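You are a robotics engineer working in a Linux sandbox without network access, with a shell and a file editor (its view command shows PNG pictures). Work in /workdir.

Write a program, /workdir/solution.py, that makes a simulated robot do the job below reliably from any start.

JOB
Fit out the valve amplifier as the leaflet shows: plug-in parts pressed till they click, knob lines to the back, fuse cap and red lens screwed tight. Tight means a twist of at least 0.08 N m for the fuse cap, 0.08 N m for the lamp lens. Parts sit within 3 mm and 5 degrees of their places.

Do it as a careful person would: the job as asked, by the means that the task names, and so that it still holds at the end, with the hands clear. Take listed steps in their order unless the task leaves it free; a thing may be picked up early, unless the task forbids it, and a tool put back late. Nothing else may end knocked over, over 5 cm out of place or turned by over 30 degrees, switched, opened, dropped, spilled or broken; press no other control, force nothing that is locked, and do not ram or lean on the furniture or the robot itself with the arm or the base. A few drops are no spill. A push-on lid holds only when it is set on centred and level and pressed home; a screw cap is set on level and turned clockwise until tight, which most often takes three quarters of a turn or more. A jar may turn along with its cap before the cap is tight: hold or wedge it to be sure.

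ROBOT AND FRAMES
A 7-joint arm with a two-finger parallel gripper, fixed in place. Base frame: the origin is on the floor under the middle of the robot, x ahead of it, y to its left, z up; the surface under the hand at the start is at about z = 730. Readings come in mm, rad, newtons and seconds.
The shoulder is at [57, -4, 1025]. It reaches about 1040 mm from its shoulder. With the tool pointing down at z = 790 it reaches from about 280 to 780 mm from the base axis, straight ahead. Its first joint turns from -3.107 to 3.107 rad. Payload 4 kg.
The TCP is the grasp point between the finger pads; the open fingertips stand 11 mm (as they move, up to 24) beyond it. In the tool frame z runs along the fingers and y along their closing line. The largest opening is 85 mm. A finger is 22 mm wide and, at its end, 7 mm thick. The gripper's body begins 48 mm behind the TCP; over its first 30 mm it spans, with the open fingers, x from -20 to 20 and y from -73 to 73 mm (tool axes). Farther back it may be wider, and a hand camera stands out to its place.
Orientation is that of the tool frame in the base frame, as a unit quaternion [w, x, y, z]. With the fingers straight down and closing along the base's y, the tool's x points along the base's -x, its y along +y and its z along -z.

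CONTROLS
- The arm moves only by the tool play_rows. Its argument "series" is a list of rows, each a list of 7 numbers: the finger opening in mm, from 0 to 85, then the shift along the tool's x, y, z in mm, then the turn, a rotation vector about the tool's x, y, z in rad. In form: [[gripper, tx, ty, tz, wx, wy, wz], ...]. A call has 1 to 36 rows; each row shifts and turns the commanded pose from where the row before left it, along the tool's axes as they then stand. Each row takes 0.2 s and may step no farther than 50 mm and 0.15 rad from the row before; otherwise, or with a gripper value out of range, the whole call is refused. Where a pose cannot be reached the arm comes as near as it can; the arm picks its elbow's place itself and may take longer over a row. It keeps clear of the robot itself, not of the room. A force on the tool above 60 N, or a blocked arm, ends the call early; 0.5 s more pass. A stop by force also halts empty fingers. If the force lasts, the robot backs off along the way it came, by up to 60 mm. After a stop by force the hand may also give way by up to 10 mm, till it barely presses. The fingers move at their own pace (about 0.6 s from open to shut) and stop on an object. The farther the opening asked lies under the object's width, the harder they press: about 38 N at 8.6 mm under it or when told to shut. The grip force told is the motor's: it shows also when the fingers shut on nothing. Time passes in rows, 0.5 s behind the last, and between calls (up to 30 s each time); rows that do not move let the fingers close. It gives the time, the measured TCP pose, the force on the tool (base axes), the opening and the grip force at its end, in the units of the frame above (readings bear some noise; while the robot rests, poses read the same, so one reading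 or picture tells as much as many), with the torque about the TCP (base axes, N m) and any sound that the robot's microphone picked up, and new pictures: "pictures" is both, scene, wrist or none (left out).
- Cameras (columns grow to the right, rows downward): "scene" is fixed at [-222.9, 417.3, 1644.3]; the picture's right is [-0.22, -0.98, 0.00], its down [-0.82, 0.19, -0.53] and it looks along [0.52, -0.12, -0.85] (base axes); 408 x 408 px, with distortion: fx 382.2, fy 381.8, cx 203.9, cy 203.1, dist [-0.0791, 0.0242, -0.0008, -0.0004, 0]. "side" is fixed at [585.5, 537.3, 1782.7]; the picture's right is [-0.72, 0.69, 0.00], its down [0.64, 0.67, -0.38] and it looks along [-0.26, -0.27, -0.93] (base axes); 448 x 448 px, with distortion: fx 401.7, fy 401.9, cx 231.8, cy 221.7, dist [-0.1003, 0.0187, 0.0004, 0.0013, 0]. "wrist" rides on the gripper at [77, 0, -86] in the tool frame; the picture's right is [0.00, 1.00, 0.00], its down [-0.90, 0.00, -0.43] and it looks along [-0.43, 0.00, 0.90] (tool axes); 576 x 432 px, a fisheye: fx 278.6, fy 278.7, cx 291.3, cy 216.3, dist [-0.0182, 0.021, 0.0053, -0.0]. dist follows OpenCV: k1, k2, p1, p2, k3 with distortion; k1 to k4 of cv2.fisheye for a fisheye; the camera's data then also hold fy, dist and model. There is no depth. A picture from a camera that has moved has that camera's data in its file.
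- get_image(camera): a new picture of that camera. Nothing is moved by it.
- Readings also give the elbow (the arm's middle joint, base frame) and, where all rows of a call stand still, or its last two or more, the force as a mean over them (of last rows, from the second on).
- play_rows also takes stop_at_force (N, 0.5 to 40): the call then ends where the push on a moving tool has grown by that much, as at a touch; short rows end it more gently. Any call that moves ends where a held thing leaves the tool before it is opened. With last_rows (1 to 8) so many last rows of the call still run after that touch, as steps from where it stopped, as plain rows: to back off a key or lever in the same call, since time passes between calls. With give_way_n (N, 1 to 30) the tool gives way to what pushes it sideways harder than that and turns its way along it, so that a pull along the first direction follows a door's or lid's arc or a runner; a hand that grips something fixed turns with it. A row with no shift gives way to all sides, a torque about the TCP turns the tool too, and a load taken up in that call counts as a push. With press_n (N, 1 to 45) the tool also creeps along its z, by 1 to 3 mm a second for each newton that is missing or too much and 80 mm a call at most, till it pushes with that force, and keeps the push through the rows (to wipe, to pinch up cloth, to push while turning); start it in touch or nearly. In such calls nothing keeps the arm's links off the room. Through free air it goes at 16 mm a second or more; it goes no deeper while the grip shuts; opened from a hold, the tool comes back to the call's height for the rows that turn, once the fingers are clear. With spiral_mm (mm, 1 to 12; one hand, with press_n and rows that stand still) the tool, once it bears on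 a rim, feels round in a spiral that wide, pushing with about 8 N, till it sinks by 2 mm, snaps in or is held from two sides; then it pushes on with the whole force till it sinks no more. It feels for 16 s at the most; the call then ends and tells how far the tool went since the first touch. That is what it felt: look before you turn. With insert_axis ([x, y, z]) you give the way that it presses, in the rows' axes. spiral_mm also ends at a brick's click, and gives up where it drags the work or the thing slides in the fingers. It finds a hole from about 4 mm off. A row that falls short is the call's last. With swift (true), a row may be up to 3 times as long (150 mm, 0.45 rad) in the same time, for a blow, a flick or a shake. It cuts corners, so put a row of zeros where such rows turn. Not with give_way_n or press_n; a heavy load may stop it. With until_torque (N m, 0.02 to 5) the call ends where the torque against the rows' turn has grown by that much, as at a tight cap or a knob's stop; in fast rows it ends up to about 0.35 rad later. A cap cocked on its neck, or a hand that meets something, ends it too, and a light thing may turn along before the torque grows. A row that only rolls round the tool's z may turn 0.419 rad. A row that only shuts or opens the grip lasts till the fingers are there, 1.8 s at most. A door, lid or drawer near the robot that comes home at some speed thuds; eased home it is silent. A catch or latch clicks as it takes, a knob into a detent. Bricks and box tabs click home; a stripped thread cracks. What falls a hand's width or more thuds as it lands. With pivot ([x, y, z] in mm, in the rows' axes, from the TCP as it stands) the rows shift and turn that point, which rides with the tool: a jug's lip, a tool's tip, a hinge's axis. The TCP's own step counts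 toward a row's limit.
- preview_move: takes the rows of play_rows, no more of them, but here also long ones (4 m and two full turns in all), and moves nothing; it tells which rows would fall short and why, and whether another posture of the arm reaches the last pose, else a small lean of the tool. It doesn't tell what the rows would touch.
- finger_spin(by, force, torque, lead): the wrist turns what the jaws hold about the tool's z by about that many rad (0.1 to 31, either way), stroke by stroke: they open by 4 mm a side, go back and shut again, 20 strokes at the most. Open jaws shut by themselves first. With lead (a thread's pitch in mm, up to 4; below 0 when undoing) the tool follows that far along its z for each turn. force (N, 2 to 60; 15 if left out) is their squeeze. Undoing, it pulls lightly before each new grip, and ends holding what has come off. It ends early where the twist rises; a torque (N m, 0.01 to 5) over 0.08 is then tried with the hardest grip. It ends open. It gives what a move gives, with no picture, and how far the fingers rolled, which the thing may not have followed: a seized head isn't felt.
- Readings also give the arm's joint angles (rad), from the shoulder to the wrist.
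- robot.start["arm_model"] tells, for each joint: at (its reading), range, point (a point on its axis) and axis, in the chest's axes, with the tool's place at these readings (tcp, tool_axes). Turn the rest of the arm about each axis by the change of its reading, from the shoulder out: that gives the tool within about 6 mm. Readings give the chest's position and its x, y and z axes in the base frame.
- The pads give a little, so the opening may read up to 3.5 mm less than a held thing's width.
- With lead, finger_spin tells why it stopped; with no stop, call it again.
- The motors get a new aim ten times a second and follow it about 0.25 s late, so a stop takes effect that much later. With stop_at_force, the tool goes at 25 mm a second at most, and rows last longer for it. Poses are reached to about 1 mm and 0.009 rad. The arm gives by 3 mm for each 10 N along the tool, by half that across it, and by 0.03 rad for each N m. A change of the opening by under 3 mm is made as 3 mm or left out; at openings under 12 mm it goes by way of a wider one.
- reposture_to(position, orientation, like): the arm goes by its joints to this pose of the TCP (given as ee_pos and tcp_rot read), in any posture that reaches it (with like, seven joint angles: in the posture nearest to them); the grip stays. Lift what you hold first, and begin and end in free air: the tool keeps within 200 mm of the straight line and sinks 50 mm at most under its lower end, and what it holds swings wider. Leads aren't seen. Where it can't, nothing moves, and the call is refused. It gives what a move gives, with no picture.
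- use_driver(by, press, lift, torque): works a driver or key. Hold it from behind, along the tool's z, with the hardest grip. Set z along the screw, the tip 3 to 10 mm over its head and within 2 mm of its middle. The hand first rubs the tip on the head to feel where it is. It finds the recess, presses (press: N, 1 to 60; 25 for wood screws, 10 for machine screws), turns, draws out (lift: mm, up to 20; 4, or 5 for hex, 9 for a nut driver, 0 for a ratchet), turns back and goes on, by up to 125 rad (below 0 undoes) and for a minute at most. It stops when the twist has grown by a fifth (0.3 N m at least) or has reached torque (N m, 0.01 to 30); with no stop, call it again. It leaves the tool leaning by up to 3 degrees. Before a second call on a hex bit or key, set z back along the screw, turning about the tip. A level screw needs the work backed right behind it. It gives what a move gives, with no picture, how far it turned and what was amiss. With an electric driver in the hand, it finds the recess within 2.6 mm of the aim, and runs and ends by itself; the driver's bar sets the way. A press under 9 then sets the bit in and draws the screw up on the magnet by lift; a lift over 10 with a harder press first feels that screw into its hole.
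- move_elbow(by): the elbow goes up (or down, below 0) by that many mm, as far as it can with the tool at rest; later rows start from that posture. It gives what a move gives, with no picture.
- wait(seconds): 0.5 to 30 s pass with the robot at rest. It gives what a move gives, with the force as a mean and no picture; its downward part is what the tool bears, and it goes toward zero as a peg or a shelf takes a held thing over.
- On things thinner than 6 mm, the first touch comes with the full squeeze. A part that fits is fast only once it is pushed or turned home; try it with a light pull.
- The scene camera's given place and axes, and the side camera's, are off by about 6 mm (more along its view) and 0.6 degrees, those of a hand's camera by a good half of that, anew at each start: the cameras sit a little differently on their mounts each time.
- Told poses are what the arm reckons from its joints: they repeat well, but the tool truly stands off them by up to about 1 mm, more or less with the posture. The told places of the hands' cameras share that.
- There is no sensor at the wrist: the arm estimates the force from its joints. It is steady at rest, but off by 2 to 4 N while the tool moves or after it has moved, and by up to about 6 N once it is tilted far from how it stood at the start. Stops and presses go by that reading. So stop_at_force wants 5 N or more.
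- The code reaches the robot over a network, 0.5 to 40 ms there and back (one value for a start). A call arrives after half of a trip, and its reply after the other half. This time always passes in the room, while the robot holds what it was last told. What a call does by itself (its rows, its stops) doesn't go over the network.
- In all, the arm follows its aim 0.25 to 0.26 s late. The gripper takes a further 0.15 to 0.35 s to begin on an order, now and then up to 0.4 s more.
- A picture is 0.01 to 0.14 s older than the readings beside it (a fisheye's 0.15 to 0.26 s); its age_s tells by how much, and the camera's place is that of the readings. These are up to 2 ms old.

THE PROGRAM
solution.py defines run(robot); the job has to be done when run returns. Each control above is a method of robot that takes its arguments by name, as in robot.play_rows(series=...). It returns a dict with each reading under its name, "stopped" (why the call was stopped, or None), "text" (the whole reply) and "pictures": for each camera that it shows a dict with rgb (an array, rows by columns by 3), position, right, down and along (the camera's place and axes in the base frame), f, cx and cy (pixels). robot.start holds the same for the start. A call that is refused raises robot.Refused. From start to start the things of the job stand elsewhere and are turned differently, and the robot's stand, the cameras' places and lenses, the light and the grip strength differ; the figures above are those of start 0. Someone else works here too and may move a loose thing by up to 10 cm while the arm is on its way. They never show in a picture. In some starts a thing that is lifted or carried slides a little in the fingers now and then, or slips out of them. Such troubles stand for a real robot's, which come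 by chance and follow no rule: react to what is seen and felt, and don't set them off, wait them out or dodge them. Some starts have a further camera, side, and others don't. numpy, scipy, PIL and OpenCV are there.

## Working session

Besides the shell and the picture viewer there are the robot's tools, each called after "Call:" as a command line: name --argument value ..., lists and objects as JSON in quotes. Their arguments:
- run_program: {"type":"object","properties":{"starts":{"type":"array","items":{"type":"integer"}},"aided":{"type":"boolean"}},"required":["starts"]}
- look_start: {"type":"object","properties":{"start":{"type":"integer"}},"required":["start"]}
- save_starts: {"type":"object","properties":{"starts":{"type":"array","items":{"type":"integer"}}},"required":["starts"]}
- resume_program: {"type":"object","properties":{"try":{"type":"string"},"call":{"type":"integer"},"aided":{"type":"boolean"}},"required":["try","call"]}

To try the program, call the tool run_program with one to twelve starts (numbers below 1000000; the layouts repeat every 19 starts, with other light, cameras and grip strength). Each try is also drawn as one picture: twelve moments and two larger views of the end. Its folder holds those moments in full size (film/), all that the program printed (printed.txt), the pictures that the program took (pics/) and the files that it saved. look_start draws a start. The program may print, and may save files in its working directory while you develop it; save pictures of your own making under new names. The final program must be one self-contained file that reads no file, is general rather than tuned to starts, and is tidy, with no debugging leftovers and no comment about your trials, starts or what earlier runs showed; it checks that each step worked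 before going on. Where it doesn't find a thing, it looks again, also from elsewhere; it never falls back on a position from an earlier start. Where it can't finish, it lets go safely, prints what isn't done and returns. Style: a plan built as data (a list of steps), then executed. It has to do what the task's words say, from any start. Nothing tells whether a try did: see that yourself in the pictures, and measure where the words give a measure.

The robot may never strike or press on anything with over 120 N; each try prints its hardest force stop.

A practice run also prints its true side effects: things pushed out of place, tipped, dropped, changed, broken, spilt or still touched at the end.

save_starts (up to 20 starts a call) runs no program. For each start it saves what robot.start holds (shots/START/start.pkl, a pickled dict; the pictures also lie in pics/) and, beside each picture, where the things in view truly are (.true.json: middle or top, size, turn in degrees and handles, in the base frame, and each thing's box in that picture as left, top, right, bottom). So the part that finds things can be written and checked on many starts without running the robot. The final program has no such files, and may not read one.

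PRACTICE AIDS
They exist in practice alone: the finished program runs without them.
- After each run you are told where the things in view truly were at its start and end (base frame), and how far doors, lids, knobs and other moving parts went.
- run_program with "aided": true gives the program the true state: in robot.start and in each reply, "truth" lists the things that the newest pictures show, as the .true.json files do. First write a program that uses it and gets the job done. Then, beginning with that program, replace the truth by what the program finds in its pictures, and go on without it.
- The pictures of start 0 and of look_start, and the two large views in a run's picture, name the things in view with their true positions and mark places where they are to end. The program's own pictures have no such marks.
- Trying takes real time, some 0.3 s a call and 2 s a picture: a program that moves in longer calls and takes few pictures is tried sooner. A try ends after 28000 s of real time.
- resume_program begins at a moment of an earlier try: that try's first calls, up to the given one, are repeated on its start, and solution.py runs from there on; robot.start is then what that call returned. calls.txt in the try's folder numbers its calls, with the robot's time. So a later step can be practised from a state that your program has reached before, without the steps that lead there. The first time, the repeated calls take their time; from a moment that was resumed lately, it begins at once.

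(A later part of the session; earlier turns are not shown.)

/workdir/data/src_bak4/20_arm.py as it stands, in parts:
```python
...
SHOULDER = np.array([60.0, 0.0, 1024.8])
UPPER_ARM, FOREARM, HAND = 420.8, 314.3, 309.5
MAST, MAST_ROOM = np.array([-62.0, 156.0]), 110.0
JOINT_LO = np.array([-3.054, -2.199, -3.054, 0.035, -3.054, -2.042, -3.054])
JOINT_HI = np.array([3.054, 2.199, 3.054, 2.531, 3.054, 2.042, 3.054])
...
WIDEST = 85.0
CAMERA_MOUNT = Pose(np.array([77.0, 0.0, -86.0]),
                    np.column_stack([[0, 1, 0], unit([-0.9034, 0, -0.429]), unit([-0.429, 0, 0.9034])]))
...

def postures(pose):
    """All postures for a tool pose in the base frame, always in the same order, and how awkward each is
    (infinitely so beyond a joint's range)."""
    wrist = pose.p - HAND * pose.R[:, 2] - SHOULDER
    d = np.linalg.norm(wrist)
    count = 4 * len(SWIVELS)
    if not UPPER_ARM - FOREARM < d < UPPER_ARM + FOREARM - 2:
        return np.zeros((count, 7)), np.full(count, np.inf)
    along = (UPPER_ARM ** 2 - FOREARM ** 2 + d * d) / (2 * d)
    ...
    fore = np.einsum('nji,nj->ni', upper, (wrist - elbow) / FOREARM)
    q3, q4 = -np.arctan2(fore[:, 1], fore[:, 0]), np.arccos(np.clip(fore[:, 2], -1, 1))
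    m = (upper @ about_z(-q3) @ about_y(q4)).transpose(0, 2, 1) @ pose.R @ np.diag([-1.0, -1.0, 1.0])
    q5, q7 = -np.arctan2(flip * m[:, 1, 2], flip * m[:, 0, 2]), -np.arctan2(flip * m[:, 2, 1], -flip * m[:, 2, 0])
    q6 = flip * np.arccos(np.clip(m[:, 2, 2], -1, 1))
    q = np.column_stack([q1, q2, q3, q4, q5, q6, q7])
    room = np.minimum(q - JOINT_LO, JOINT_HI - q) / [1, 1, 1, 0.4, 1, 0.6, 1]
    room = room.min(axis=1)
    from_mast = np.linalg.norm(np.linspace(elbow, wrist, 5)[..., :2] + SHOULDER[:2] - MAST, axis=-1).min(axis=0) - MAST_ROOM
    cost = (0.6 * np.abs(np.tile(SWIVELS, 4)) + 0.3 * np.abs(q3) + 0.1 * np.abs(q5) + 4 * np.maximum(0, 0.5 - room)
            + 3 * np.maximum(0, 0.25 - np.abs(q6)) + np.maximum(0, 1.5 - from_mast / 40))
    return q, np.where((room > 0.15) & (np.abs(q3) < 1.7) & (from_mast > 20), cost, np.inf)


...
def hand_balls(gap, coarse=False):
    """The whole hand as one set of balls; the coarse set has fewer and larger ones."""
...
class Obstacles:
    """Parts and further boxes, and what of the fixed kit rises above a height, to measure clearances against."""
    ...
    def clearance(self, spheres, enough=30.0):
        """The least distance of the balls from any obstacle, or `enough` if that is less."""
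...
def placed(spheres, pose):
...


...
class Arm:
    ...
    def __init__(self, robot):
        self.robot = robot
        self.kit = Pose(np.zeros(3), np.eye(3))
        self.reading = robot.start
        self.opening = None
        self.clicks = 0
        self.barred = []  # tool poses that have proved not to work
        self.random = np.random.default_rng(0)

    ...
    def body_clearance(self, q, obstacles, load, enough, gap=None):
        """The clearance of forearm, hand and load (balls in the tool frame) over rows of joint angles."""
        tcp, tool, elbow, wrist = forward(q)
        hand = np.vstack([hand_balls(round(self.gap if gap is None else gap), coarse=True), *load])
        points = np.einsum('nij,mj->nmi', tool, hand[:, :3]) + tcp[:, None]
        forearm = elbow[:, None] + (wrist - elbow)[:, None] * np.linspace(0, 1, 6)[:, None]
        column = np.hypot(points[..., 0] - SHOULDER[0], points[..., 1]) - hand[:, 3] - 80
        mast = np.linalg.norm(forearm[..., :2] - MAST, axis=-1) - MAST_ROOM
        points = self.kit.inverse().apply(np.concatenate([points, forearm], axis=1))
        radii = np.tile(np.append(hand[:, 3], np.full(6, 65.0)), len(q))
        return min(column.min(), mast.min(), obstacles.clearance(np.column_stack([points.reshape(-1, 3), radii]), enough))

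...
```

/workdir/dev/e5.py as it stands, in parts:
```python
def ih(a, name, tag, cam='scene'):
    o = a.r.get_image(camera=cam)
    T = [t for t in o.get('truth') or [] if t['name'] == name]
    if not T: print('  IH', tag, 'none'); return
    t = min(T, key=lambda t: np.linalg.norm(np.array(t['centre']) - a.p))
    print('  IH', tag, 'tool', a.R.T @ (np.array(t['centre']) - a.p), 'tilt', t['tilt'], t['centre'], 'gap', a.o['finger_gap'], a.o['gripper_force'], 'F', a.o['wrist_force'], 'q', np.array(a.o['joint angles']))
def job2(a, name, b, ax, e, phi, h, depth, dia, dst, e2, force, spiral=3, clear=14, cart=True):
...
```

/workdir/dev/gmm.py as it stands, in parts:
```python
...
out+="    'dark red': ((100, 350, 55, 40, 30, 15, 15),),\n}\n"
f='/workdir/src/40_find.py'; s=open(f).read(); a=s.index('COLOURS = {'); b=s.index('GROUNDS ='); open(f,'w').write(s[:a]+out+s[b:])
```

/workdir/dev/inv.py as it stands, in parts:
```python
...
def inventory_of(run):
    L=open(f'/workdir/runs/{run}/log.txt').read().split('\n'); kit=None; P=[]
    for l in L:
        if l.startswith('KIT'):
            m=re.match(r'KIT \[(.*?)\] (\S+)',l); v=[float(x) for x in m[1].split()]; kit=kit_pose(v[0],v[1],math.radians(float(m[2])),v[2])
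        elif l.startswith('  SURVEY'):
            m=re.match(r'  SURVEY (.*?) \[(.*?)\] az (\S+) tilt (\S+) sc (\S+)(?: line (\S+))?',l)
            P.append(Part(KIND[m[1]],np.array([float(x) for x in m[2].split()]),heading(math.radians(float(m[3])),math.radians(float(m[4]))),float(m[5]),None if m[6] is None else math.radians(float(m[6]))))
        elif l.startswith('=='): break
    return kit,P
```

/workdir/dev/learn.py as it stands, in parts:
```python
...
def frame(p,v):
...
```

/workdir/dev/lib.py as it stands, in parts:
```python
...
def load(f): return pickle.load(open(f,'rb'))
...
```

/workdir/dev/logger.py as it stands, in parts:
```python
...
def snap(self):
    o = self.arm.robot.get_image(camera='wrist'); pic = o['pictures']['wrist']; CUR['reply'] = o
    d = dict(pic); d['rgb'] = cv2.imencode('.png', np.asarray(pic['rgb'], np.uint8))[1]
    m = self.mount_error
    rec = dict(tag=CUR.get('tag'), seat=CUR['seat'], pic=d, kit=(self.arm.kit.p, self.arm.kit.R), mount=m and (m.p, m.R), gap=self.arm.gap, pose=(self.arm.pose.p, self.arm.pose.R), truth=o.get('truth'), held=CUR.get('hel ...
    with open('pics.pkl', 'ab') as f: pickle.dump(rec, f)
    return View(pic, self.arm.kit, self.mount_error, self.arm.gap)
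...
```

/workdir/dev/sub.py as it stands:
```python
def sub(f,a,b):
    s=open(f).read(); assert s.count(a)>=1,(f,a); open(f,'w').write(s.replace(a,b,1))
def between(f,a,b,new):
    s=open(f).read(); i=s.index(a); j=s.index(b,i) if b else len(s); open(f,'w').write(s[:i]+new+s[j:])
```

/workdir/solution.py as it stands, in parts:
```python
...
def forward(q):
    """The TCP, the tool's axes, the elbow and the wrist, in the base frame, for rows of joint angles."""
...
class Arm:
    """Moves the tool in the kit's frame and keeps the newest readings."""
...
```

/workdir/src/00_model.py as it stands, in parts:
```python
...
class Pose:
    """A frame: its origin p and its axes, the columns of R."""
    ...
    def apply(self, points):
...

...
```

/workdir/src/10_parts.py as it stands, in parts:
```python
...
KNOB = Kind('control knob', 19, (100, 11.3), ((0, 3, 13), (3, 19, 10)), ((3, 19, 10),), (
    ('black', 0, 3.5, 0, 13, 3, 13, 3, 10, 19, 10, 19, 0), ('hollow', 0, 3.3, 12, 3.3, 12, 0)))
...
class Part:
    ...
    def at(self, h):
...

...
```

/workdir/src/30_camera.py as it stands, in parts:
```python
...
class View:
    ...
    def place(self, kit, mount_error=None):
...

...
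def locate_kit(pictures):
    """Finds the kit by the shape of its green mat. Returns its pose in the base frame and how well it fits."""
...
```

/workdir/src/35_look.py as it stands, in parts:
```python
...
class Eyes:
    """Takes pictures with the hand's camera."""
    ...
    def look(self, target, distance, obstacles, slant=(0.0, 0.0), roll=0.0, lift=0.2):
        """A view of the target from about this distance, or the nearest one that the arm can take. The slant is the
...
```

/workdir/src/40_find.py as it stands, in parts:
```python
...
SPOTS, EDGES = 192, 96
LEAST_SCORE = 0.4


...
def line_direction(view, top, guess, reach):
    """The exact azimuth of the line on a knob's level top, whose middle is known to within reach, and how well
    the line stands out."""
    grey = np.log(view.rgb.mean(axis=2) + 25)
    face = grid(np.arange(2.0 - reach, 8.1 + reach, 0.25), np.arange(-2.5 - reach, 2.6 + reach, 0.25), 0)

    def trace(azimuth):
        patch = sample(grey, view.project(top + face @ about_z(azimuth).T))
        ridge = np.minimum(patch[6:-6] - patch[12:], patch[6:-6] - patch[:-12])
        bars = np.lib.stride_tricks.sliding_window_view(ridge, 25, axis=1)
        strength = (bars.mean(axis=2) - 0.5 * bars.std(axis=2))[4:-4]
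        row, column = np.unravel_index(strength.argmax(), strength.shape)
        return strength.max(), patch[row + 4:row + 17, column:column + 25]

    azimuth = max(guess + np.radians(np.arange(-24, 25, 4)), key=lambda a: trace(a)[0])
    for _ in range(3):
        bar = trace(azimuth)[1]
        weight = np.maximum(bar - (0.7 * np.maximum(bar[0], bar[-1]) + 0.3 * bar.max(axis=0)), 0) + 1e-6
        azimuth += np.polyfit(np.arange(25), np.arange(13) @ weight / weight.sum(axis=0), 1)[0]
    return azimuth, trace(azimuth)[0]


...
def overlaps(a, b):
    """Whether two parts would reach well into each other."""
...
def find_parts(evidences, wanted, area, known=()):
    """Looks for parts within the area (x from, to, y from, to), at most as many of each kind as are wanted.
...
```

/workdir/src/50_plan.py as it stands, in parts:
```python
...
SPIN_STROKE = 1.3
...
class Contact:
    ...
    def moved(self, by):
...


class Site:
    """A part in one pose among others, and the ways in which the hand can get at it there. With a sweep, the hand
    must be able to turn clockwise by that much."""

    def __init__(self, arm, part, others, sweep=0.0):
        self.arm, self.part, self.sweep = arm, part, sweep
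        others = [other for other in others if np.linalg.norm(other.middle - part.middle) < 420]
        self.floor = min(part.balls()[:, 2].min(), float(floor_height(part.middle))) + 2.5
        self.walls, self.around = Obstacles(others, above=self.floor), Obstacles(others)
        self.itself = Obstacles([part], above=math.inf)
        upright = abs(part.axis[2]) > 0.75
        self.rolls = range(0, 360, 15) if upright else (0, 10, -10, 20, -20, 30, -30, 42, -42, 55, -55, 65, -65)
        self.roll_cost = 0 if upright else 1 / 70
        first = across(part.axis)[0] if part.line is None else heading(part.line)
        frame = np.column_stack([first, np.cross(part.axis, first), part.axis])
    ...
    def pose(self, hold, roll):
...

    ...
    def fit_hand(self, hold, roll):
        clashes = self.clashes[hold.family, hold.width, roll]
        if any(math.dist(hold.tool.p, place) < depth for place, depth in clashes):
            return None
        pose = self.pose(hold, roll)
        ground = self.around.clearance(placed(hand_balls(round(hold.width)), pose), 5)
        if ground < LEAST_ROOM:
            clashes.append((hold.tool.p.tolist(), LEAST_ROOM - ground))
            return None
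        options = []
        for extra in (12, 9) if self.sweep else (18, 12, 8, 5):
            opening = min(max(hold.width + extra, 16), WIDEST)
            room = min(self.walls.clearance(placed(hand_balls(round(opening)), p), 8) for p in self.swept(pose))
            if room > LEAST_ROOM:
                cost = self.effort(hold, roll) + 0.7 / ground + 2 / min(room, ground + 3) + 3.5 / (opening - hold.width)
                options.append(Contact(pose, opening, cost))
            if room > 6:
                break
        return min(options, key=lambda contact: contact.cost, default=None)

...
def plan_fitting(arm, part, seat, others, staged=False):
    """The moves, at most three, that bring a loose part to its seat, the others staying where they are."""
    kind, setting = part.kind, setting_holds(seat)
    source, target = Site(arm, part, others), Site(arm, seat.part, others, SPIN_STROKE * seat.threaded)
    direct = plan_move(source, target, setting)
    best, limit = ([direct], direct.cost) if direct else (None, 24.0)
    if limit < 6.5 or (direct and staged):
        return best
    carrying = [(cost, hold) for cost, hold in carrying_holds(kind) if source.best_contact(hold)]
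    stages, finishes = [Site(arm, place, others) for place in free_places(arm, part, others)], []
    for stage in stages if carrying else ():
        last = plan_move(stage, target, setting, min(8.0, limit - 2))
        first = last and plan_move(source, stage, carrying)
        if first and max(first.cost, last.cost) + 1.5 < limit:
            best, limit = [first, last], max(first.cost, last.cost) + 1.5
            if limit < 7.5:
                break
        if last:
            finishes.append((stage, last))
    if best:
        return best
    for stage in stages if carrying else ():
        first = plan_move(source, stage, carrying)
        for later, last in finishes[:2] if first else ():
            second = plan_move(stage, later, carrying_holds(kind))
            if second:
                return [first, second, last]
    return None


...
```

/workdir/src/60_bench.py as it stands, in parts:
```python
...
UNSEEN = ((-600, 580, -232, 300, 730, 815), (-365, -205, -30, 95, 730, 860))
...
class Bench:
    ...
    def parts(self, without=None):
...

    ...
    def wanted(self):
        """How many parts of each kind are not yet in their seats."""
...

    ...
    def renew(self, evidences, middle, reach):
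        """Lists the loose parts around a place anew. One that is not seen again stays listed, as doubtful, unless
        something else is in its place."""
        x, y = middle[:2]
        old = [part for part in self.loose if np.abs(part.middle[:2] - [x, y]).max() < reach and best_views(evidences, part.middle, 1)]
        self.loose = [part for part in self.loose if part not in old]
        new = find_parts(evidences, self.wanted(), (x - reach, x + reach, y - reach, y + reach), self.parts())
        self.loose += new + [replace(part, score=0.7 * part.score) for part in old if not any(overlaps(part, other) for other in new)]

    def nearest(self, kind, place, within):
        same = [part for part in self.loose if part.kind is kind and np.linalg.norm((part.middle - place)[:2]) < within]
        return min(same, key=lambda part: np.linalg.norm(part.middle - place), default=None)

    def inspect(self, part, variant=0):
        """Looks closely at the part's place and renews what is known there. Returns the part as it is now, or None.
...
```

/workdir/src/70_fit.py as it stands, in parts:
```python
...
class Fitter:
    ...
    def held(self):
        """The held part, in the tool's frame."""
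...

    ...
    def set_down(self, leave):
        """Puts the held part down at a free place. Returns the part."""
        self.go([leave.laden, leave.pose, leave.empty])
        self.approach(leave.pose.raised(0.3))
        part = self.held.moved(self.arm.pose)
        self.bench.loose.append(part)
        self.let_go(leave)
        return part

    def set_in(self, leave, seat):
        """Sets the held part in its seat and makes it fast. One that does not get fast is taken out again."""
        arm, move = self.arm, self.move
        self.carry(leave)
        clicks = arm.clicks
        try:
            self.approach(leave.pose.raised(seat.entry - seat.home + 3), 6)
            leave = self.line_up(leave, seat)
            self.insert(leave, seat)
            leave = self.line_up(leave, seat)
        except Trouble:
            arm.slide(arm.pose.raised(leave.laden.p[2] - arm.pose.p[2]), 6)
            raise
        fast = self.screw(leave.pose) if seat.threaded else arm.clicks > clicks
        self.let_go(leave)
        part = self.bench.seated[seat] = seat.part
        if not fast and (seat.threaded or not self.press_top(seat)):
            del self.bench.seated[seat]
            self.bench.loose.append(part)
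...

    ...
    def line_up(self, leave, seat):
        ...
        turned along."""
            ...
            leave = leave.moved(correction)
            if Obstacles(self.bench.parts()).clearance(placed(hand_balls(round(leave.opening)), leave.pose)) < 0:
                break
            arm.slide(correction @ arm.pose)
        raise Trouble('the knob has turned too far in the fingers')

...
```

```bash
cd /workdir && export OMP_NUM_THREADS=1 && cat > dev/refus.py <<'E'
exec(open('/workdir/dev/lib.py').read())
import re,json
rows=[]
for d in sorted(glob.glob('/workdir/runs/0*_start*')):
    if not os.path.exists(d+'/log.txt'): continue
    cam=json.load(open(d+'/pics/000_scene.json'))['position'] if os.path.exists(d+'/pics/000_scene.json') else None
    for l in open(d+'/log.txt'):
        if 'REFUSED repos' in l:
            a,b=[np.array(eval(x)) for x in re.findall(r'\[.*?\]',l)]
            rows.append((d[-12:],cam,a,b))
for n,cam,a,b in rows:
    if np.abs(a-b).max()<0.75:
        print(n,np.round(cam).astype(int),a,b,forward(a)[2].round(),forward(b)[2].round(),forward(b)[3].round())
print(len(rows), sum(b[0]>1.8 for _,_,a,b in rows))
for n,cam,a,b in rows:
    if b[0]<1.8: print('OTHER',n,a,b)
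E
python dev/refus.py | cut -c1-220
```

```text
/019_start12 [ 618 -562 1963] [ 0.13  0.51 -0.06  1.92  0.83  0.26  1.43] [ 0.27  0.33  0.    2.36  1.26 -0.25  0.75] [ 264.   27. 1392.] [ 191.   36. 1423.] [ 324.   73. 1140.]
/019_start14 [ 738 -720 1962] [ 0.32  1.02  0.38  0.98  1.78 -0.57  0.62] [ 0.29  1.08  0.25  0.88  1.23 -0.03  0.77] [ 400.  113. 1245.] [ 416.  106. 1223.] [ 708.  131. 1111.]
/019_start14 [ 738 -720 1962] [ 0.28  1.07  0.23  0.88  1.29 -0.02  0.74] [0.27 1.12 0.11 0.79 0.74 0.52 0.89] [ 415.  102. 1227.] [ 425.  101. 1208.] [ 717.  156. 1105.]
/019_start14 [ 738 -720 1962] [ 0.98  0.45 -0.03  2.22 -1.99 -0.83  0.3 ] [ 0.63  0.41 -0.01  2.15 -1.6  -0.09 -0.4 ] [ 162.  152. 1404.] [ 196.   99. 1411.] [ 333.  203. 1148.]
/019_start14 [ 738 -720 1962] [ 0.61  0.41 -0.03  2.15 -1.63 -0.09 -0.37] [ 0.28  0.37 -0.    2.08 -1.21  0.65 -1.11] [ 197.   96. 1411.] [ 206.   42. 1417.] [ 399.   97. 1175.]
s/020_start0 [-223  417 1644] [ 0.43  0.66 -0.03  1.97 -1.73 -0.26  0.71] [ 0.25  0.49  0.    2.14 -1.75  0.45  0.87] [ 295.  108. 1357.] [ 252.   49. 1396.] [ 401.   87. 1122.]
s/020_start1 [-269  304 1585] [ 0.23  0.3  -0.44  2.22 -1.86 -0.19  0.04] [ 0.2   0.42 -0.22  1.98 -1.41  0.35 -0.53] [ 181.   28. 1427.] [ 228.   34. 1409.] [ 418.  137. 1180.]
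/020_start11 [-280  532 1536] [ 0.45  0.52  0.24  1.96  1.77 -0.24  1.5 ] [0.86 0.56 0.12 1.75 1.25 0.41 1.39] [ 248.   91. 1390.] [ 206.  169. 1381.] [ 384.  320. 1171.]
s/022_start0 [-223  417 1644] [ 1.76  0.82 -0.19  2.01 -1.7  -1.08  0.31] [ 1.94  0.99  0.    1.85 -1.85 -1.11  0.34] [   2.  302. 1312.] [ -67.  328. 1256.] [-101.  415.  956.]
s/022_start0 [-223  417 1644] [ 0.51  0.39  0.04  2.05  1.41 -0.3  -0.52] [ 0.46  0.51 -0.    1.7   0.87  0.43 -0.46] [ 200.   78. 1414.] [ 244.   91. 1392.] [ 470.  203. 1205.]
s/022_start1 [-269  304 1585] [ 1.91  0.9  -0.    1.82 -1.45 -0.86  0.43] [ 1.94  1.08  0.    1.68 -1.52 -0.98  0.45] [ -50.  311. 1286.] [ -74.  346. 1223.] [-116.  455.  931.]
s/022_start1 [-269  304 1585] [ 0.67  0.78  0.25  1.15  1.95 -0.52  0.41] [0.86 0.74 0.18 1.23 1.36 0.05 0.3 ] [ 292.  184. 1324.] [ 245.  215. 1336.] [ 472.  397. 1217.]
/022_start12 [ 618 -562 1963] [ 1.02  0.41 -0.01  2.26 -1.   -0.4   0.17] [ 0.73  0.45 -0.    2.13 -1.24  0.1  -0.4 ] [ 148.  143. 1411.] [ 196.  122. 1404.] [ 321.  234. 1138.]
s/022_start4 [   6  725 1581] [ 0.74  0.53  0.01  1.99 -1.54 -0.23 -0.21] [ 0.51  0.52  0.    1.89 -1.12  0.15 -0.95] [ 217.  143. 1388.] [ 242.  102. 1390.] [ 426.  205. 1156.]
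/023_start59 [-405  521 1818] [ 1.84  0.73  0.1   2.1   0.92  0.82 -2.44] [ 2.24  1.01  0.5   1.82  0.52  1.01 -2.46] [ -15.  271. 1338.] [-161.  279. 1249.] [-94. 430. 981.]
/023_start59 [-405  521 1818] [ 1.84  0.73  0.1   2.1   0.92  0.82 -2.44] [ 2.04  0.87  0.3   1.96  0.72  0.92 -2.45] [ -15.  271. 1338.] [ -85.  287. 1296.] [ -49.  404. 1007.]
/023_start72 [-492  576 1568] [ 1.83  0.84  0.01  1.76 -1.11 -0.12  0.54] [ 2.04  0.92  0.01  1.79 -1.44 -0.6   0.55] [ -20.  303. 1306.] [ -91.  299. 1280.] [-148.  417.  994.]
/023_start72 [-492  576 1568] [ 1.83  0.84  0.01  1.76 -1.11 -0.12  0.54] [ 1.93  0.88  0.01  1.77 -1.27 -0.36  0.55] [ -20.  303. 1306.] [ -54.  304. 1293.] [-103.  444. 1016.]
/023_start72 [-492  576 1568] [ 1.9   0.91 -0.34  1.91 -1.56 -1.09  0.53] [ 1.97  1.02 -0.33  1.77 -1.67 -1.24  0.63] [ -47.  314. 1283.] [ -79.  330. 1245.] [-210.  383.  964.]
/023_start72 [-492  576 1568] [ 1.86  0.9  -0.52  1.99 -1.53 -1.22  0.61] [ 2.22  0.93 -0.09  2.05 -1.58 -0.92  0.53] [ -34.  316. 1286.] [-144.  269. 1276.] [-194.  293.  967.]
/023_start72 [-492  576 1568] [ 1.86  0.9  -0.52  1.99 -1.53 -1.22  0.61] [ 2.04  0.91 -0.3   2.02 -1.55 -1.07  0.57] [ -34.  316. 1286.] [ -90.  296. 1283.] [-191.  310.  986.]
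/023_start72 [-492  576 1568] [ 1.86  0.92 -0.27  1.46  0.84  1.32  0.71] [ 1.96  0.94 -0.35  1.66  1.24  1.29  0.75] [ -35.  321. 1280.] [ -69.  314. 1273.] [-225.  413. 1019.]
/023_start72 [-492  576 1568] [ 1.91  0.94 -0.31  1.56  1.05  1.31  0.73] [ 1.96  0.94 -0.35  1.66  1.24  1.29  0.75] [ -53.  320. 1273.] [ -69.  314. 1273.] [-225.  413. 1019.]
/023_start72 [-492  576 1568] [ 1.74  0.79 -0.02  1.9  -1.44 -0.6   0.16] [ 1.95  0.87  0.    1.95 -1.8  -1.07  0.26] [  10.  295. 1321.] [ -59.  299. 1296.] [-96. 391. 998.]
/023_start72 [-492  576 1568] [ 1.84  0.83 -0.02  1.92 -1.61 -0.83  0.2 ] [ 1.95  0.87  0.    1.95 -1.8  -1.07  0.26] [ -23.  299. 1309.] [ -59.  299. 1296.] [-96. 391. 998.]
99 18
OTHER /019_start10 [ 1.07  0.5   0.01  2.09 -1.74  0.14  0.42] [ 0.24  0.55 -0.    1.83 -0.89  0.98 -0.85]
OTHER /019_start10 [ 1.09  0.09 -0.07  2.01 -0.58  0.14  0.83] [ 1.34  0.11 -0.    2.28 -1.37 -0.98  0.77]
OTHER /019_start10 [-0.56  0.62 -0.01  2.3   1.26 -0.81 -0.16] [-0.26  0.25 -1.16  2.2   0.84  0.31  2.31]
OTHER /019_start10 [ 1.41  0.51 -0.57  2.05 -1.96 -1.23  0.41] [ 0.42  0.23  0.    2.17 -1.05  0.66  0.23]
OTHER /019_start12 [ 1.2   1.02 -0.03  0.59  0.45  1.83  0.86] [ 0.13  0.54  0.    1.43 -0.68  1.19 -1.4 ]
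OTHER /019_start12 [-0.3   0.89 -0.02  1.56  1.45 -0.43 -1.01] [ 0.17  0.45 -0.63  2.13 -0.91 -0.28 -1.79]
OTHER /019_start12 [-0.3   0.89 -0.02  1.56  1.45 -0.43 -1.01] [-0.06  0.67 -0.33  1.85  0.27 -0.35 -1.4 ]
OTHER /019_start12 [ 0.06  0.68 -0.04  1.5   0.36  0.74  2.13] [ 0.27  0.33  0.    2.36  1.26 -0.25  0.75]
OTHER /019_start12 [ 0.13  0.51 -0.06  1.92  0.83  0.26  1.43] [ 0.27  0.33  0.    2.36  1.26 -0.25  0.75]
OTHER /019_start12 [ 0.37  0.89 -0.01  1.37  0.66  0.87 -0.65] [ 0.37  0.77  0.41  1.87  1.48 -0.25 -1.6 ]
OTHER /019_start14 [ 0.33  0.99  0.5   1.07  2.28 -1.1   0.5 ] [ 0.29  1.08  0.25  0.88  1.23 -0.03  0.77]
OTHER /019_start14 [ 0.32  1.02  0.38  0.98  1.78 -0.57  0.62] [ 0.29  1.08  0.25  0.88  1.23 -0.03  0.77]
OTHER /019_start14 [ 0.28  1.07  0.23  0.88  1.29 -0.02  0.74] [ 0.25  1.17 -0.    0.69  0.19  1.05  1.05]
OTHER /019_start14 [ 0.28  1.07  0.23  0.88  1.29 -0.02  0.74] [0.27 1.12 0.11 0.79 0.74 0.52 0.89]
OTHER /019_start14 [ 0.98  0.45 -0.03  2.22 -1.99 -0.83  0.3 ] [ 0.28  0.37 -0.    2.08 -1.21  0.65 -1.11]
OTHER /019_start14 [ 0.98  0.45 -0.03  2.22 -1.99 -0.83  0.3 ] [ 0.63  0.41 -0.01  2.15 -1.6  -0.09 -0.4 ]
OTHER /019_start14 [ 0.61  0.41 -0.03  2.15 -1.63 -0.09 -0.37] [ 0.28  0.37 -0.    2.08 -1.21  0.65 -1.11]
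OTHER /019_start14 [ 0.09  0.21 -0.02  2.24 -1.76  0.5   1.51] [ 0.71  0.41 -0.01  2.01 -1.79 -0.44  1.05]
OTHER s/019_start5 [ 1.47  0.68 -0.43  1.91 -1.42 -0.98  0.91] [ 1.02  0.28  0.    1.99 -0.07  0.38 -1.13]
OTHER s/019_start5 [ 0.97  0.14  0.02  2.3   2.71 -0.5  -2.03] [ 1.27  0.49  0.01  1.89  1.84  0.54 -0.71]
OTHER s/019_start5 [ 1.31  0.3   0.41  2.35  2.28 -0.3   1.26] [1.38 0.5  0.2  1.97 1.32 0.33 1.05]
OTHER s/019_start5 [ 0.73  0.63 -0.04  2.    1.9  -0.8  -0.68] [ 1.19  0.36 -0.    2.08  0.59  0.4  -1.59]
OTHER s/019_start5 [ 0.75  0.18  0.03  2.24  0.06  0.3  -0.43] [ 1.35  0.54  0.    2.45 -1.14 -1.12  0.13]
OTHER s/019_start5 [-0.1   1.    0.01  1.27  1.34 -0.19 -0.19] [ 0.27  0.8  -0.    1.49  0.6   1.01  0.48]
OTHER s/020_start0 [ 0.43  0.66 -0.03  1.97 -1.73 -0.26  0.71] [ 0.25  0.49  0.    2.14 -1.75  0.45  0.87]
OTHER s/020_start0 [ 1.63  0.77 -0.22  1.75 -1.9  -1.06  0.62] [ 0.98  0.6  -0.11  1.84 -1.41 -0.07 -0.14]
OTHER s/020_start0 [ 0.96  0.6  -0.13  1.83 -1.47 -0.08 -0.08] [ 0.32  0.43 -0.    1.93 -0.93  0.93 -0.91]
OTHER s/020_start1 [-0.04  0.72 -0.03  1.9   1.47 -0.75 -0.66] [ 0.23  0.71 -0.01  1.6   0.5   0.12 -1.06]
OTHER s/020_start1 [ 0.23  0.3  -0.44  2.22 -1.86 -0.19  0.04] [ 0.18  0.54 -0.    1.73 -0.95  0.9  -1.09]
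OTHER s/020_start1 [ 0.23  0.3  -0.44  2.22 -1.86 -0.19  0.04] [ 0.2   0.42 -0.22  1.98 -1.41  0.35 -0.53]
OTHER /020_start11 [ 0.1   1.39 -0.07  0.16 -0.39  1.62  2.4 ] [-0.28  1.35 -0.    0.55 -0.89  1.65  0.85]
OTHER /020_start11 [ 1.31  0.93 -0.02  0.94  0.36  1.66  0.66] [ 0.22  0.55 -0.    1.58 -0.75  1.   -1.37]
OTHER /020_start11 [ 0.76  0.92 -0.02  1.72  1.85 -1.07 -0.55] [ 1.38  0.52  0.28  2.18  0.29 -0.25  0.99]
OTHER /020_start11 [ 1.31  0.49  0.03  2.01 -2.05 -0.56 -0.14] [ 1.32  0.41  0.68  2.08 -1.15  0.26 -1.94]
OTHER /020_start11 [ 1.31  0.49  0.03  2.01 -2.05 -0.56 -0.14] [ 1.32  0.45  0.35  2.05 -1.6  -0.15 -1.04]
OTHER /020_start11 [ 1.29  0.44  0.31  2.06 -1.58 -0.17 -1.05] [ 1.32  0.41  0.68  2.08 -1.15  0.26 -1.94]
OTHER /020_start11 [ 0.45  0.52  0.24  1.96  1.77 -0.24  1.5 ] [ 1.27  0.6  -0.    1.54  0.73  1.07  1.27]
OTHER /020_start11 [ 0.45  0.52  0.24  1.96  1.77 -0.24  1.5 ] [0.86 0.56 0.12 1.75 1.25 0.41 1.39]
OTHER /020_start11 [ 0.85  0.74  0.01  1.76  2.02 -0.96 -0.74] [ 1.1   0.3   0.43  2.18  1.33 -0.24  1.67]
OTHER /020_start11 [ 0.92  0.51  0.16  1.98  1.69 -0.57  0.46] [ 1.1   0.3   0.43  2.18  1.33 -0.24  1.67]
OTHER s/022_start0 [ 1.57  0.75 -0.22  1.79 -1.84 -0.98  0.53] [ 0.75  0.38 -0.35  2.2  -1.24 -0.12 -0.36]
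OTHER s/022_start0 [ 0.73  0.39 -0.38  2.19 -1.25 -0.13 -0.33] [ 0.3   0.49 -0.    1.85 -0.91  0.99 -0.98]
OTHER s/022_start0 [ 1.11  0.97 -0.18  0.5   0.26  1.83  2.52] [ 0.43  0.9  -0.51  0.88 -0.22  1.94  0.74]
OTHER s/022_start0 [ 0.75  0.4  -0.73  1.92 -2.5  -0.81  0.52] [ 0.74  0.19 -0.    2.27 -1.34  0.37 -1.28]
OTHER s/022_start0 [ 0.74  0.31 -0.38  2.08 -1.92 -0.23 -0.38] [ 0.74  0.19 -0.    2.27 -1.34  0.37 -1.28]
OTHER s/022_start0 [ 1.17  0.21  0.57  2.04  2.62 -0.45 -0.13] [ 1.35  0.38 -0.36  2.32  1.8   1.17  0.47]
OTHER s/022_start0 [-0.12  0.39 -0.74  2.05 -1.3   0.28 -1.56] [-0.45  0.42 -1.6   2.19 -2.05 -0.53 -1.08]
OTHER s/022_start0 [ 0.5   0.27 -0.01  2.41  1.89 -1.   -0.52] [ 0.46  0.51 -0.    1.7   0.87  0.43 -0.46]
OTHER s/022_start0 [ 0.51  0.39  0.04  2.05  1.41 -0.3  -0.52] [ 0.46  0.51 -0.    1.7   0.87  0.43 -0.46]
OTHER s/022_start1 [-0.04  0.72 -0.03  1.9   1.46 -0.74 -0.65] [ 0.23  0.71 -0.01  1.6   0.49  0.12 -1.06]
OTHER s/022_start1 [ 1.32  1.03 -0.03  0.64  0.44  1.82  0.83] [ 0.24  0.52 -0.    1.52 -0.69  1.1  -1.33]
OTHER s/022_start1 [ 0.88  0.59 -0.27  1.7  -0.04  0.61 -1.81] [ 0.29  0.47 -0.61  2.09 -1.12 -0.17 -1.78]
OTHER s/022_start1 [ 0.49  0.84  0.35  1.06  2.5  -1.1   0.56] [0.86 0.74 0.18 1.23 1.36 0.05 0.3 ]
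OTHER s/022_start1 [ 0.67  0.78  0.25  1.15  1.95 -0.52  0.41] [0.86 0.74 0.18 1.23 1.36 0.05 0.3 ]
OTHER s/022_start1 [ 0.61  0.47 -0.01  2.09  1.9  -0.91 -0.67] [ 1.06  0.37  0.    1.88  0.74  0.74 -1.24]
OTHER s/022_start1 [ 0.44  0.88  0.01  1.4   0.65  0.84 -0.66] [ 0.42  0.76  0.41  1.9   1.42 -0.25 -1.54]
OTHER /022_start12 [ 1.06  0.58 -0.04  1.95 -2.12 -1.    0.4 ] [ 0.45  0.37 -0.    2.14 -1.71  0.27  0.01]
OTHER /022_start12 [ 1.02  0.41 -0.01  2.26 -1.   -0.4   0.17] [ 0.73  0.45 -0.    2.13 -1.24  0.1  -0.4 ]
OTHER /022_start12 [ 1.08  0.71 -0.06  1.94  1.18 -0.36 -0.49] [ 1.1   0.52  0.27  2.15  1.03 -0.42  0.86]
OTHER /022_start12 [-0.07  1.11  0.17  0.86 -0.33  0.96 -2.53] [ 0.02  1.21 -0.    0.56  0.24  1.32 -0.45]
OTHER s/022_start4 [ 0.89  0.5   0.31  1.94  2.48 -0.35 -0.27] [0.89 0.6  0.15 1.76 1.42 0.3  0.12]
OTHER s/022_start4 [ 0.38  0.39  0.    2.02  2.31 -0.58 -1.46] [ 0.45  0.38  0.    1.9   1.23  0.18 -1.23]
OTHER s/022_start4 [ 0.74  0.53  0.01  1.99 -1.54 -0.23 -0.21] [ 0.27  0.52  0.    1.79 -0.7   0.53 -1.7 ]
OTHER s/022_start4 [ 0.74  0.53  0.01  1.99 -1.54 -0.23 -0.21] [ 0.51  0.52  0.    1.89 -1.12  0.15 -0.95]
OTHER s/022_start4 [ 0.08  0.62  0.01  1.51  0.28  0.94 -1.56] [ 0.91  0.7  -0.    2.2   2.05  1.29  0.11]
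OTHER s/022_start4 [ 0.71  0.63  0.05  1.92  2.06 -0.34 -1.47] [ 0.94  0.41  0.    2.38  1.8   0.62 -2.19]
OTHER /023_start59 [ 0.57  0.56 -0.03  2.38 -1.08 -0.68  0.06] [ 0.01  0.37 -0.75  2.18 -1.26 -0.17 -1.61]
OTHER /023_start59 [ 0.31  0.47 -0.35  2.27 -1.13 -0.41 -0.81] [ 0.01  0.37 -0.75  2.18 -1.26 -0.17 -1.61]
OTHER /023_start59 [ 1.46  0.55 -0.26  2.23 -1.61 -1.12  0.42] [ 0.71  0.63 -0.13  1.72 -1.03  0.25 -0.07]
OTHER /023_start60 [ 0.29 -0.16 -0.51  2.34  0.13  0.09 -0.36] [ 1.59  1.37 -0.    2.39 -0.83 -1.84 -0.45]
OTHER /023_start60 [ 0.29 -0.16 -0.51  2.34  0.13  0.09 -0.36] [ 0.94  0.61 -0.26  2.36 -0.35 -0.88 -0.4 ]
OTHER /023_start60 [ 1.24  1.03 -0.01  0.89  0.26  1.74  0.42] [ 0.38  0.85  0.    1.13 -0.63  1.23 -1.28]
OTHER /023_start60 [ 1.36  0.48 -0.01  2.29 -1.66 -0.5   0.68] [ 1.01  0.48  0.28  1.91 -0.47  0.6  -1.12]
OTHER /023_start60 [ 1.36  0.48 -0.01  2.29 -1.66 -0.5   0.68] [ 1.19  0.48  0.14  2.1  -1.07  0.05 -0.22]
OTHER /023_start60 [ 0.98  0.4   0.27  2.27  1.42 -0.53  0.66] [ 0.89  0.41  0.33  2.07  1.45 -0.28  1.62]
OTHER /023_start60 [ 0.03  0.69 -0.36  1.51 -1.23  0.55 -1.32] [ 0.19  0.39 -0.71  1.99 -1.6  -0.22 -1.41]
OTHER /023_start60 [ 0.44  0.41 -0.04  2.31  1.5  -0.86 -0.48] [ 0.83  0.27 -0.    1.86  0.37  0.78 -0.76]
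OTHER /023_start72 [-0.6   0.85 -0.01  1.81  1.46 -0.92 -0.15] [ 0.48  0.43 -0.    2.05  1.13  0.4  -1.38]
OTHER /023_start72 [ 1.25  1.11 -0.07  0.49 -0.38  1.49  2.14] [ 0.    0.82 -0.    1.69 -1.21  1.61 -0.49]
OTHER /023_start72 [ 1.18  0.01 -0.04  2.09 -0.38  0.58  1.03] [ 1.26  0.34 -0.4   2.34 -1.41 -1.33  0.55]
OTHER /023_start72 [ 0.63  0.61  0.03  1.58  0.5   1.15 -2.  ] [1.56 0.72 0.   1.5  0.97 1.5  0.65]
```

```bash
cd /workdir && export OMP_NUM_THREADS=1 && python - <<'E'
exec(open('dev/sub.py').read())
A='src/20_arm.py'
sub(A,"MAST, MAST_ROOM = np.array([-62.0, 156.0]), 110.0\n","MAST = np.array([-62.0, 156.0])  # the post of the scene camera\n")
sub(A,'''def postures(pose):''','''def mast_clearance(elbow, wrist):
    """How much room upper arm and forearm leave to the mast, for rows of places in the base frame."""
    def distance(a, b):
        a, b = MAST - a[..., :2], b[..., :2] - a[..., :2]
        share = np.clip((a * b).sum(axis=-1) / ((b * b).sum(axis=-1) + 1e-9), 0, 1)
        return np.linalg.norm(a - share[..., None] * b, axis=-1)
    return np.minimum(4 * (distance(SHOULDER, elbow) - 60), distance(elbow, wrist) - 110)


def postures(pose):''')
sub(A,"    from_mast = np.linalg.norm(np.linspace(elbow, wrist, 5)[..., :2] + SHOULDER[:2] - MAST, axis=-1).min(axis=0) - MAST_ROOM\n","    from_mast = mast_clearance(SHOULDER + elbow, SHOULDER + wrist)\n")
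sub(A,"        mast = np.linalg.norm(forearm[..., :2] - MAST, axis=-1) - MAST_ROOM\n","        mast = mast_clearance(elbow, wrist) + max(0, 16 - mast_clearance(*forward(self.joints)[2:]))\n")
sub(A,"        self.opening = None\n","        self.opening = float(np.clip(self.gap, 0, WIDEST))\n")

B='src/60_bench.py'
between(B,"        new = find_parts(evidences, self.wanted(), (x - reach","    def nearest",'''        new = find_parts(evidences, self.wanted(), (x - reach, x + reach, y - reach, y + reach), self.parts())
        for part in sorted(new, key=lambda part: -part.score):
            if part.score > SURE_SCORE or sum(other.kind is part.kind for other in self.loose) < self.wanted()[part.kind]:
                self.loose.append(part)
        self.loose += [replace(part, score=0.7 * part.score) for part in old
                       if part.score > LEAST_SCORE and not any(overlaps(part, other) for other in self.loose)]

''')
sub(B,'''Lists the loose parts around a place anew. One that is not seen again stays listed, as doubtful, unless
        something else is in its place."""''','''Lists the loose parts around a place anew. One more of a kind than there should be has to be seen well.
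        One that is not seen again stays listed for a while, unless something else is in its place."""''')
sub('src/40_find.py',"LEAST_SCORE = 0.4\n","LEAST_SCORE, SURE_SCORE = 0.4, 0.65\n")
F='src/70_fit.py'
sub(F,"        part = self.held.moved(self.arm.pose)\n        self.bench.loose.append(part)","        part = replace(self.held.moved(self.arm.pose), score=1.0)\n        self.bench.loose.append(part)")
sub(F,"        part = self.bench.seated[seat] = seat.part\n","        part = self.bench.seated[seat] = seat.part\n        self.bench.loose = [other for other in self.bench.loose if not overlaps(part, other)]\n")
sub(F,'''            if Obstacles(self.bench.parts()).clearance(placed(hand_balls(round(leave.opening)), leave.pose)) < 0:
                break
''','''            needed = np.vstack([placed(hand_balls(round(leave.opening)), leave.pose), sight_line(leave.pose, seat.part)])
            if Obstacles(self.bench.parts()).clearance(needed) < 0:
                break
''')
P='src/50_plan.py'
sub(P,'''class Site:
    """A part in one pose among others, and the ways in which the hand can get at it there. With a sweep, the hand
    must be able to turn clockwise by that much."""

    def __init__(self, arm, part, others, sweep=0.0):
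        self.arm, self.part, self.sweep = arm, part, sweep
''','''def sight_line(pose, part):
    """Balls that fill the way from the hand's camera to the top of a part."""
    points = np.linspace(part.at(part.kind.length), pose.apply(CAMERA_MOUNT.p), 24)
    return np.column_stack([points, np.linspace(9, 2, 24)])[2:]


class Site:
    """A part in one pose among others, and the ways in which the hand can get at it there. With a sweep, the hand
    must be able to turn clockwise by that much. If the part is watched, the hand's camera must see its top."""

    def __init__(self, arm, part, others, sweep=0.0, watched=False):
        self.arm, self.part, self.sweep, self.watched = arm, part, sweep, watched
''')
sub(P,'''        options = []
        for extra in''','''        if self.watched and self.around.clearance(sight_line(pose, self.part), 3) < 2:
            return None
        options = []
        for extra in''')
sub(P,"Site(arm, seat.part, others, SPIN_STROKE * seat.threaded)","Site(arm, seat.part, others, SPIN_STROKE * seat.threaded, kind is KNOB)")
sub('src/40_find.py',"    for _ in range(3):\n        bar = trace","    for _ in range(3):\n        bar = trace")
E
dev/build.sh dev/logger.py; cat dev/tplan.py | head -50; ls shots
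```

```text
exec(open('/workdir/dev/lib.py').read()); exec(open('/workdir/dev/inv.py').read())
from multiprocessing import Pool
class R: start={}
def inventory(s):
    if not os.path.exists(f'data/f{s}.pkl'):
        run=[r for r in sorted(glob.glob(f'runs/*_start{s}/log.txt')) if 'SURVEY' in open(r).read()][-1].split('/')[1]
        kit,F=inventory_of(run)
    else:
        kit=Pose(*load(f'data/s{s}.pkl')['kit'])
        F=[Part(KIND[o[0]],o[1],o[2],o[3],line=np.random.default_rng(int(abs(o[1][0]*10))).uniform(0,6.28) if o[0]=='control knob' else None) for o in load(f'data/f{s}.pkl')]
    F=sorted(F,key=lambda p:-p.score)
    return kit,[p for k in ALL for p in [q for q in F if q.kind is k][:ALL[k]]]
def desc(m): return '%s/%.1f'%(m.hold.family[0] if m.hold.family[0]=='ends' else m.hold.family[0]*m.hold.family[1],m.cost)
def one(s):
    arm=Arm(R); arm.kit,loose=inventory(s); done=[]; out='%d:'%s; T=time.time()
    for seat in SEATS:
        t0=time.time(); c=[p for p in loose if p.kind is seat.kind]
        if not c: out+=' | none'; done.append(seat.part); continue
        for p in c:
            mv=plan_fitting(arm,p,seat,[q for q in loose if q is not p]+done)
            if mv: break
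        if not mv or len(mv)>1 or mv[0].cost>6.5 or time.time()-t0>4:
          out+=' | '+seat.kind.name.split()[0][:4]+seat.kind.name.split()[-1][:2]+' '+('>'.join(desc(m) for m in mv) if mv else 'FAIL %d,%d,%d t%d'%(*p.middle,tiltof(p)))+(' (%ds)'%(time.time()-t0) if time.time()-t0>4 else '')
        loose.remove(p); done.append(seat.part)
    return out+' T%d'%(time.time()-T)
if __name__=='__main__':
    [holds(k) for k in ALL]
    with Pool(2) as P:
        for o in P.imap(one,[int(a) for a in sys.argv[1:]] or STARTS+[10,12,15]): print(o,flush=True)
0
1
10
1000
11
12
13
14
15
16
17
18
19
2
23
3
38
4
42
5
6
7
8
9
```

Call:
save_starts --starts '[2001,2002,2003,2004,2005,2006,2007,2008,2009,2010,2011,2012,2013,2014,2015,2016,2017,2018,2019,2020]'

```text
shots/2001: start.pkl, pics/000_scene.true.json, pics/000_wrist.true.json, pics/000_side.true.json
shots/2002: start.pkl, pics/000_scene.true.json, pics/000_wrist.true.json, pics/000_side.true.json
shots/2003: start.pkl, pics/000_scene.true.json, pics/000_wrist.true.json, pics/000_side.true.json
shots/2004: start.pkl, pics/000_scene.true.json, pics/000_wrist.true.json, pics/000_side.true.json
shots/2005: start.pkl, pics/000_scene.true.json, pics/000_wrist.true.json, pics/000_side.true.json
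shots/2006: start.pkl, pics/000_scene.true.json, pics/000_wrist.true.json, pics/000_side.true.json
shots/2007: start.pkl, pics/000_scene.true.json, pics/000_wrist.true.json, pics/000_side.true.json
shots/2008: start.pkl, pics/000_scene.true.json, pics/000_wrist.true.json, pics/000_side.true.json
shots/2009: start.pkl, pics/000_scene.true.json, pics/000_wrist.true.json, pics/000_side.true.json
shots/2010: start.pkl, pics/000_scene.true.json, pics/000_wrist.true.json, pics/000_side.true.json
shots/2011: start.pkl, pics/000_scene.true.json, pics/000_wrist.true.json, pics/000_side.true.json
shots/2012: start.pkl, pics/000_scene.true.json, pics/000_wrist.true.json, pics/000_side.true.json
shots/2013: start.pkl, pics/000_scene.true.json, pics/000_wrist.true.json, pics/000_side.true.json
shots/2014: start.pkl, pics/000_scene.true.json, pics/000_wrist.true.json, pics/000_side.true.json
shots/2015: start.pkl, pics/000_scene.true.json, pics/000_wrist.true.json, pics/000_side.true.json
shots/2016: start.pkl, pics/000_scene.true.json, pics/000_wrist.true.json, pics/000_side.true.json
shots/2017: start.pkl, pics/000_scene.true.json, pics/000_wrist.true.json, pics/000_side.true.json
shots/2018: start.pkl, pics/000_scene.true.json, pics/000_wrist.true.json, pics/000_side.true.json
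shots/2019: start.pkl, pics/000_scene.true.json, pics/000_wrist.true.json, pics/000_side.true.json
shots/2020: start.pkl, pics/000_scene.true.json, pics/000_wrist.true.json, pics/000_side.true.json
```

```bash
cd /workdir && export OMP_NUM_THREADS=1 && cat > dev/tstart.py <<'E'
exec(open('/workdir/dev/lib.py').read())
import re
from multiprocessing import Pool
KITS={}
for f in sorted(glob.glob('/workdir/runs/*/log.txt')):
    m=re.search(r'KIT \[(.*?)\] (\S+)',open(f).read())
    if m: KITS[int(f.split('start')[1].split('/')[0])%19]=[float(x) for x in m[1].split()][:2]+[float(m[2])]
for f in glob.glob('/workdir/data/s*.pkl'):
    try: k=Pose(*load(f)['kit']); KITS.setdefault(int(re.findall(r'\d+',f)[0])%19,[*k.p[:2],math.degrees(math.atan2(k.R[1,0],k.R[0,0]))])
    except Exception: pass
class Fake:
    class Refused(Exception): pass
    def __init__(s,start): s.start=start; s.r=dict(start,text='',stopped=None); s.n=0
    def reposture_to(s,position,orientation,like):
        s.n+=1; s.r=dict(s.r,ee_pos=np.array(position),tcp_rot=orientation); s.r['joint angles']=like; return s.r
    def play_rows(s,series,**k):
        if any(series[0][1:]): raise SystemError('slide')
        return s.r
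    def get_image(s,camera): return s.start
def one(n):
    st=load(f'/workdir/shots/{n}/start.pkl'); kit,fit=locate_kit([st['pictures']['scene']]); k=KITS.get(n%19)
    got=np.array([*kit.p[:2],math.degrees(math.atan2(kit.R[1,0],kit.R[0,0]))]); err=got-k if k else got; err[2]=(err[2]+180)%360-180
    rb=Fake(st); arm=Arm(rb); arm.kit=kit; q=arm.joints
    try: Eyes(arm).look([0,10,803],250,Obstacles(boxes=UNSEEN)); res='ok %d'%rb.n
    except Exception as e: res='FAIL '+repr(e)
    bad=np.abs(err[:2]).max()>22 or abs(err[2])>2 or 'FAIL' in res or mast_clearance(*forward(q)[2:])<20
    return bad,'%d L%d err %s fit %.2f q %s z %.0f mast %.0f %s'%(n,n%19,err.round(1),fit,q.round(1),st['ee_pos'][2],mast_clearance(*forward(q)[2:]),res),err
with Pool(2) as P:
    res=P.map(one,[int(a) for a in sys.argv[1:]])
for bad,s,_ in res:
    if bad or os.environ.get('ALL'): print(s)
print(len(res),'starts; max err',np.abs([e for _,_,e in res]).max(axis=0))
E
ALL=1 python dev/tstart.py $(seq 2001 2020)
```

```text
2001 L6 err [0.  3.5 0.2] fit 0.82 q [-0.5  0.4 -1.2  1.5  0.4  1.5  2.5] z 1067 mast 256 ok 1
2002 L7 err [-3.   9.5  0.1] fit 0.81 q [ 0.2  0.3  0.6  1.6 -0.1  1.3 -2.7] z 1050 mast 157 ok 1
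2003 L8 err [-21.3  -1.4   0.6] fit 0.83 q [ 0.5  0.4 -0.2  1.5  0.1  1.3  2.4] z 1032 mast 155 ok 1
2004 L9 err [ 2.2  2.1 -0.3] fit 0.83 q [ 2.1 -0.8  1.4  1.6  0.8  1.7  2.5] z 1054 mast 378 ok 2
2005 L10 err [-4.6  7.5  0.1] fit 0.86 q [1.  0.1 0.  1.6 0.  1.5 2.2] z 1116 mast 78 ok 1
2006 L11 err [ 2.6 -1.4  0.8] fit 0.82 q [ 0.6  0.3 -0.1  1.5  0.   1.4  2.4] z 1078 mast 116 ok 1
2007 L12 err [10.8 -2.4 -0.8] fit 0.82 q [ 1.1  0.2 -0.   1.4  0.   1.5  2. ] z 1098 mast 68 ok 1
2008 L13 err [-1.7 14.5 -0.1] fit 0.84 q [ 0.5  0.3 -0.3  1.5  0.1  1.4  2.4] z 1081 mast 131 ok 1
2009 L14 err [ 6.  38.4 -0.5] fit 0.89 q [ 1.2  0.3 -0.   1.6  0.   1.3  1.9] z 1038 mast 63 ok 1
2010 L15 err [-10.7   7.4   0.5] fit 0.85 q [ 1.3  0.1 -0.   1.6  0.   1.5  1.8] z 1106 mast 49 ok 1
2011 L16 err [ -8.1 -18.5  -0.1] fit 0.81 q [ 1.1  0.3  0.   1.4 -0.   1.5  2.1] z 1092 mast 73 ok 1
2012 L17 err [ 3.5 11.9 -0.4] fit 0.85 q [ 0.9  0.3 -0.   1.6  0.   1.3  2.2] z 1028 mast 93 ok 1
2013 L18 err [3.7 7.7 0.1] fit 0.87 q [ 0.5  0.3 -0.3  1.4  0.1  1.5  2.4] z 1088 mast 129 ok 1
2014 L0 err [10.3  8.3 -0.8] fit 0.85 q [1.3 0.3 0.  1.4 0.  1.5 1.8] z 1078 mast 47 ok 1
2015 L1 err [ 6.4  0.9 -0.1] fit 0.83 q [ 1.1  0.3 -0.   1.4  0.   1.4  2. ] z 1076 mast 78 ok 1
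2016 L2 err [0.9 1.6 0.3] fit 0.88 q [-2.4 -0.7 -1.3  1.6 -0.7  1.7 -2.1] z 1080 mast 200 ok 4
2017 L3 err [-9.4  4.2  0.5] fit 0.82 q [ 1.2  0.3 -0.   1.5  0.   1.4  1.9] z 1072 mast 62 ok 1
2018 L4 err [ 6.  19.6  0. ] fit 0.86 q [ 1.2  0.3 -0.   1.5  0.   1.3  2. ] z 1029 mast 66 ok 1
2019 L5 err [6.4 9.  0.8] fit 0.87 q [ 0.6  0.5 -0.1  1.3  0.1  1.4  2.4] z 1024 mast 177 ok 1
2020 L6 err [-5.1 13.6  0.4] fit 0.83 q [ 1.3  0.3  0.1  1.4 -0.   1.4  1.9] z 1064 mast 47 ok 1
20 starts; max err [21.32 38.41  0.84]
```

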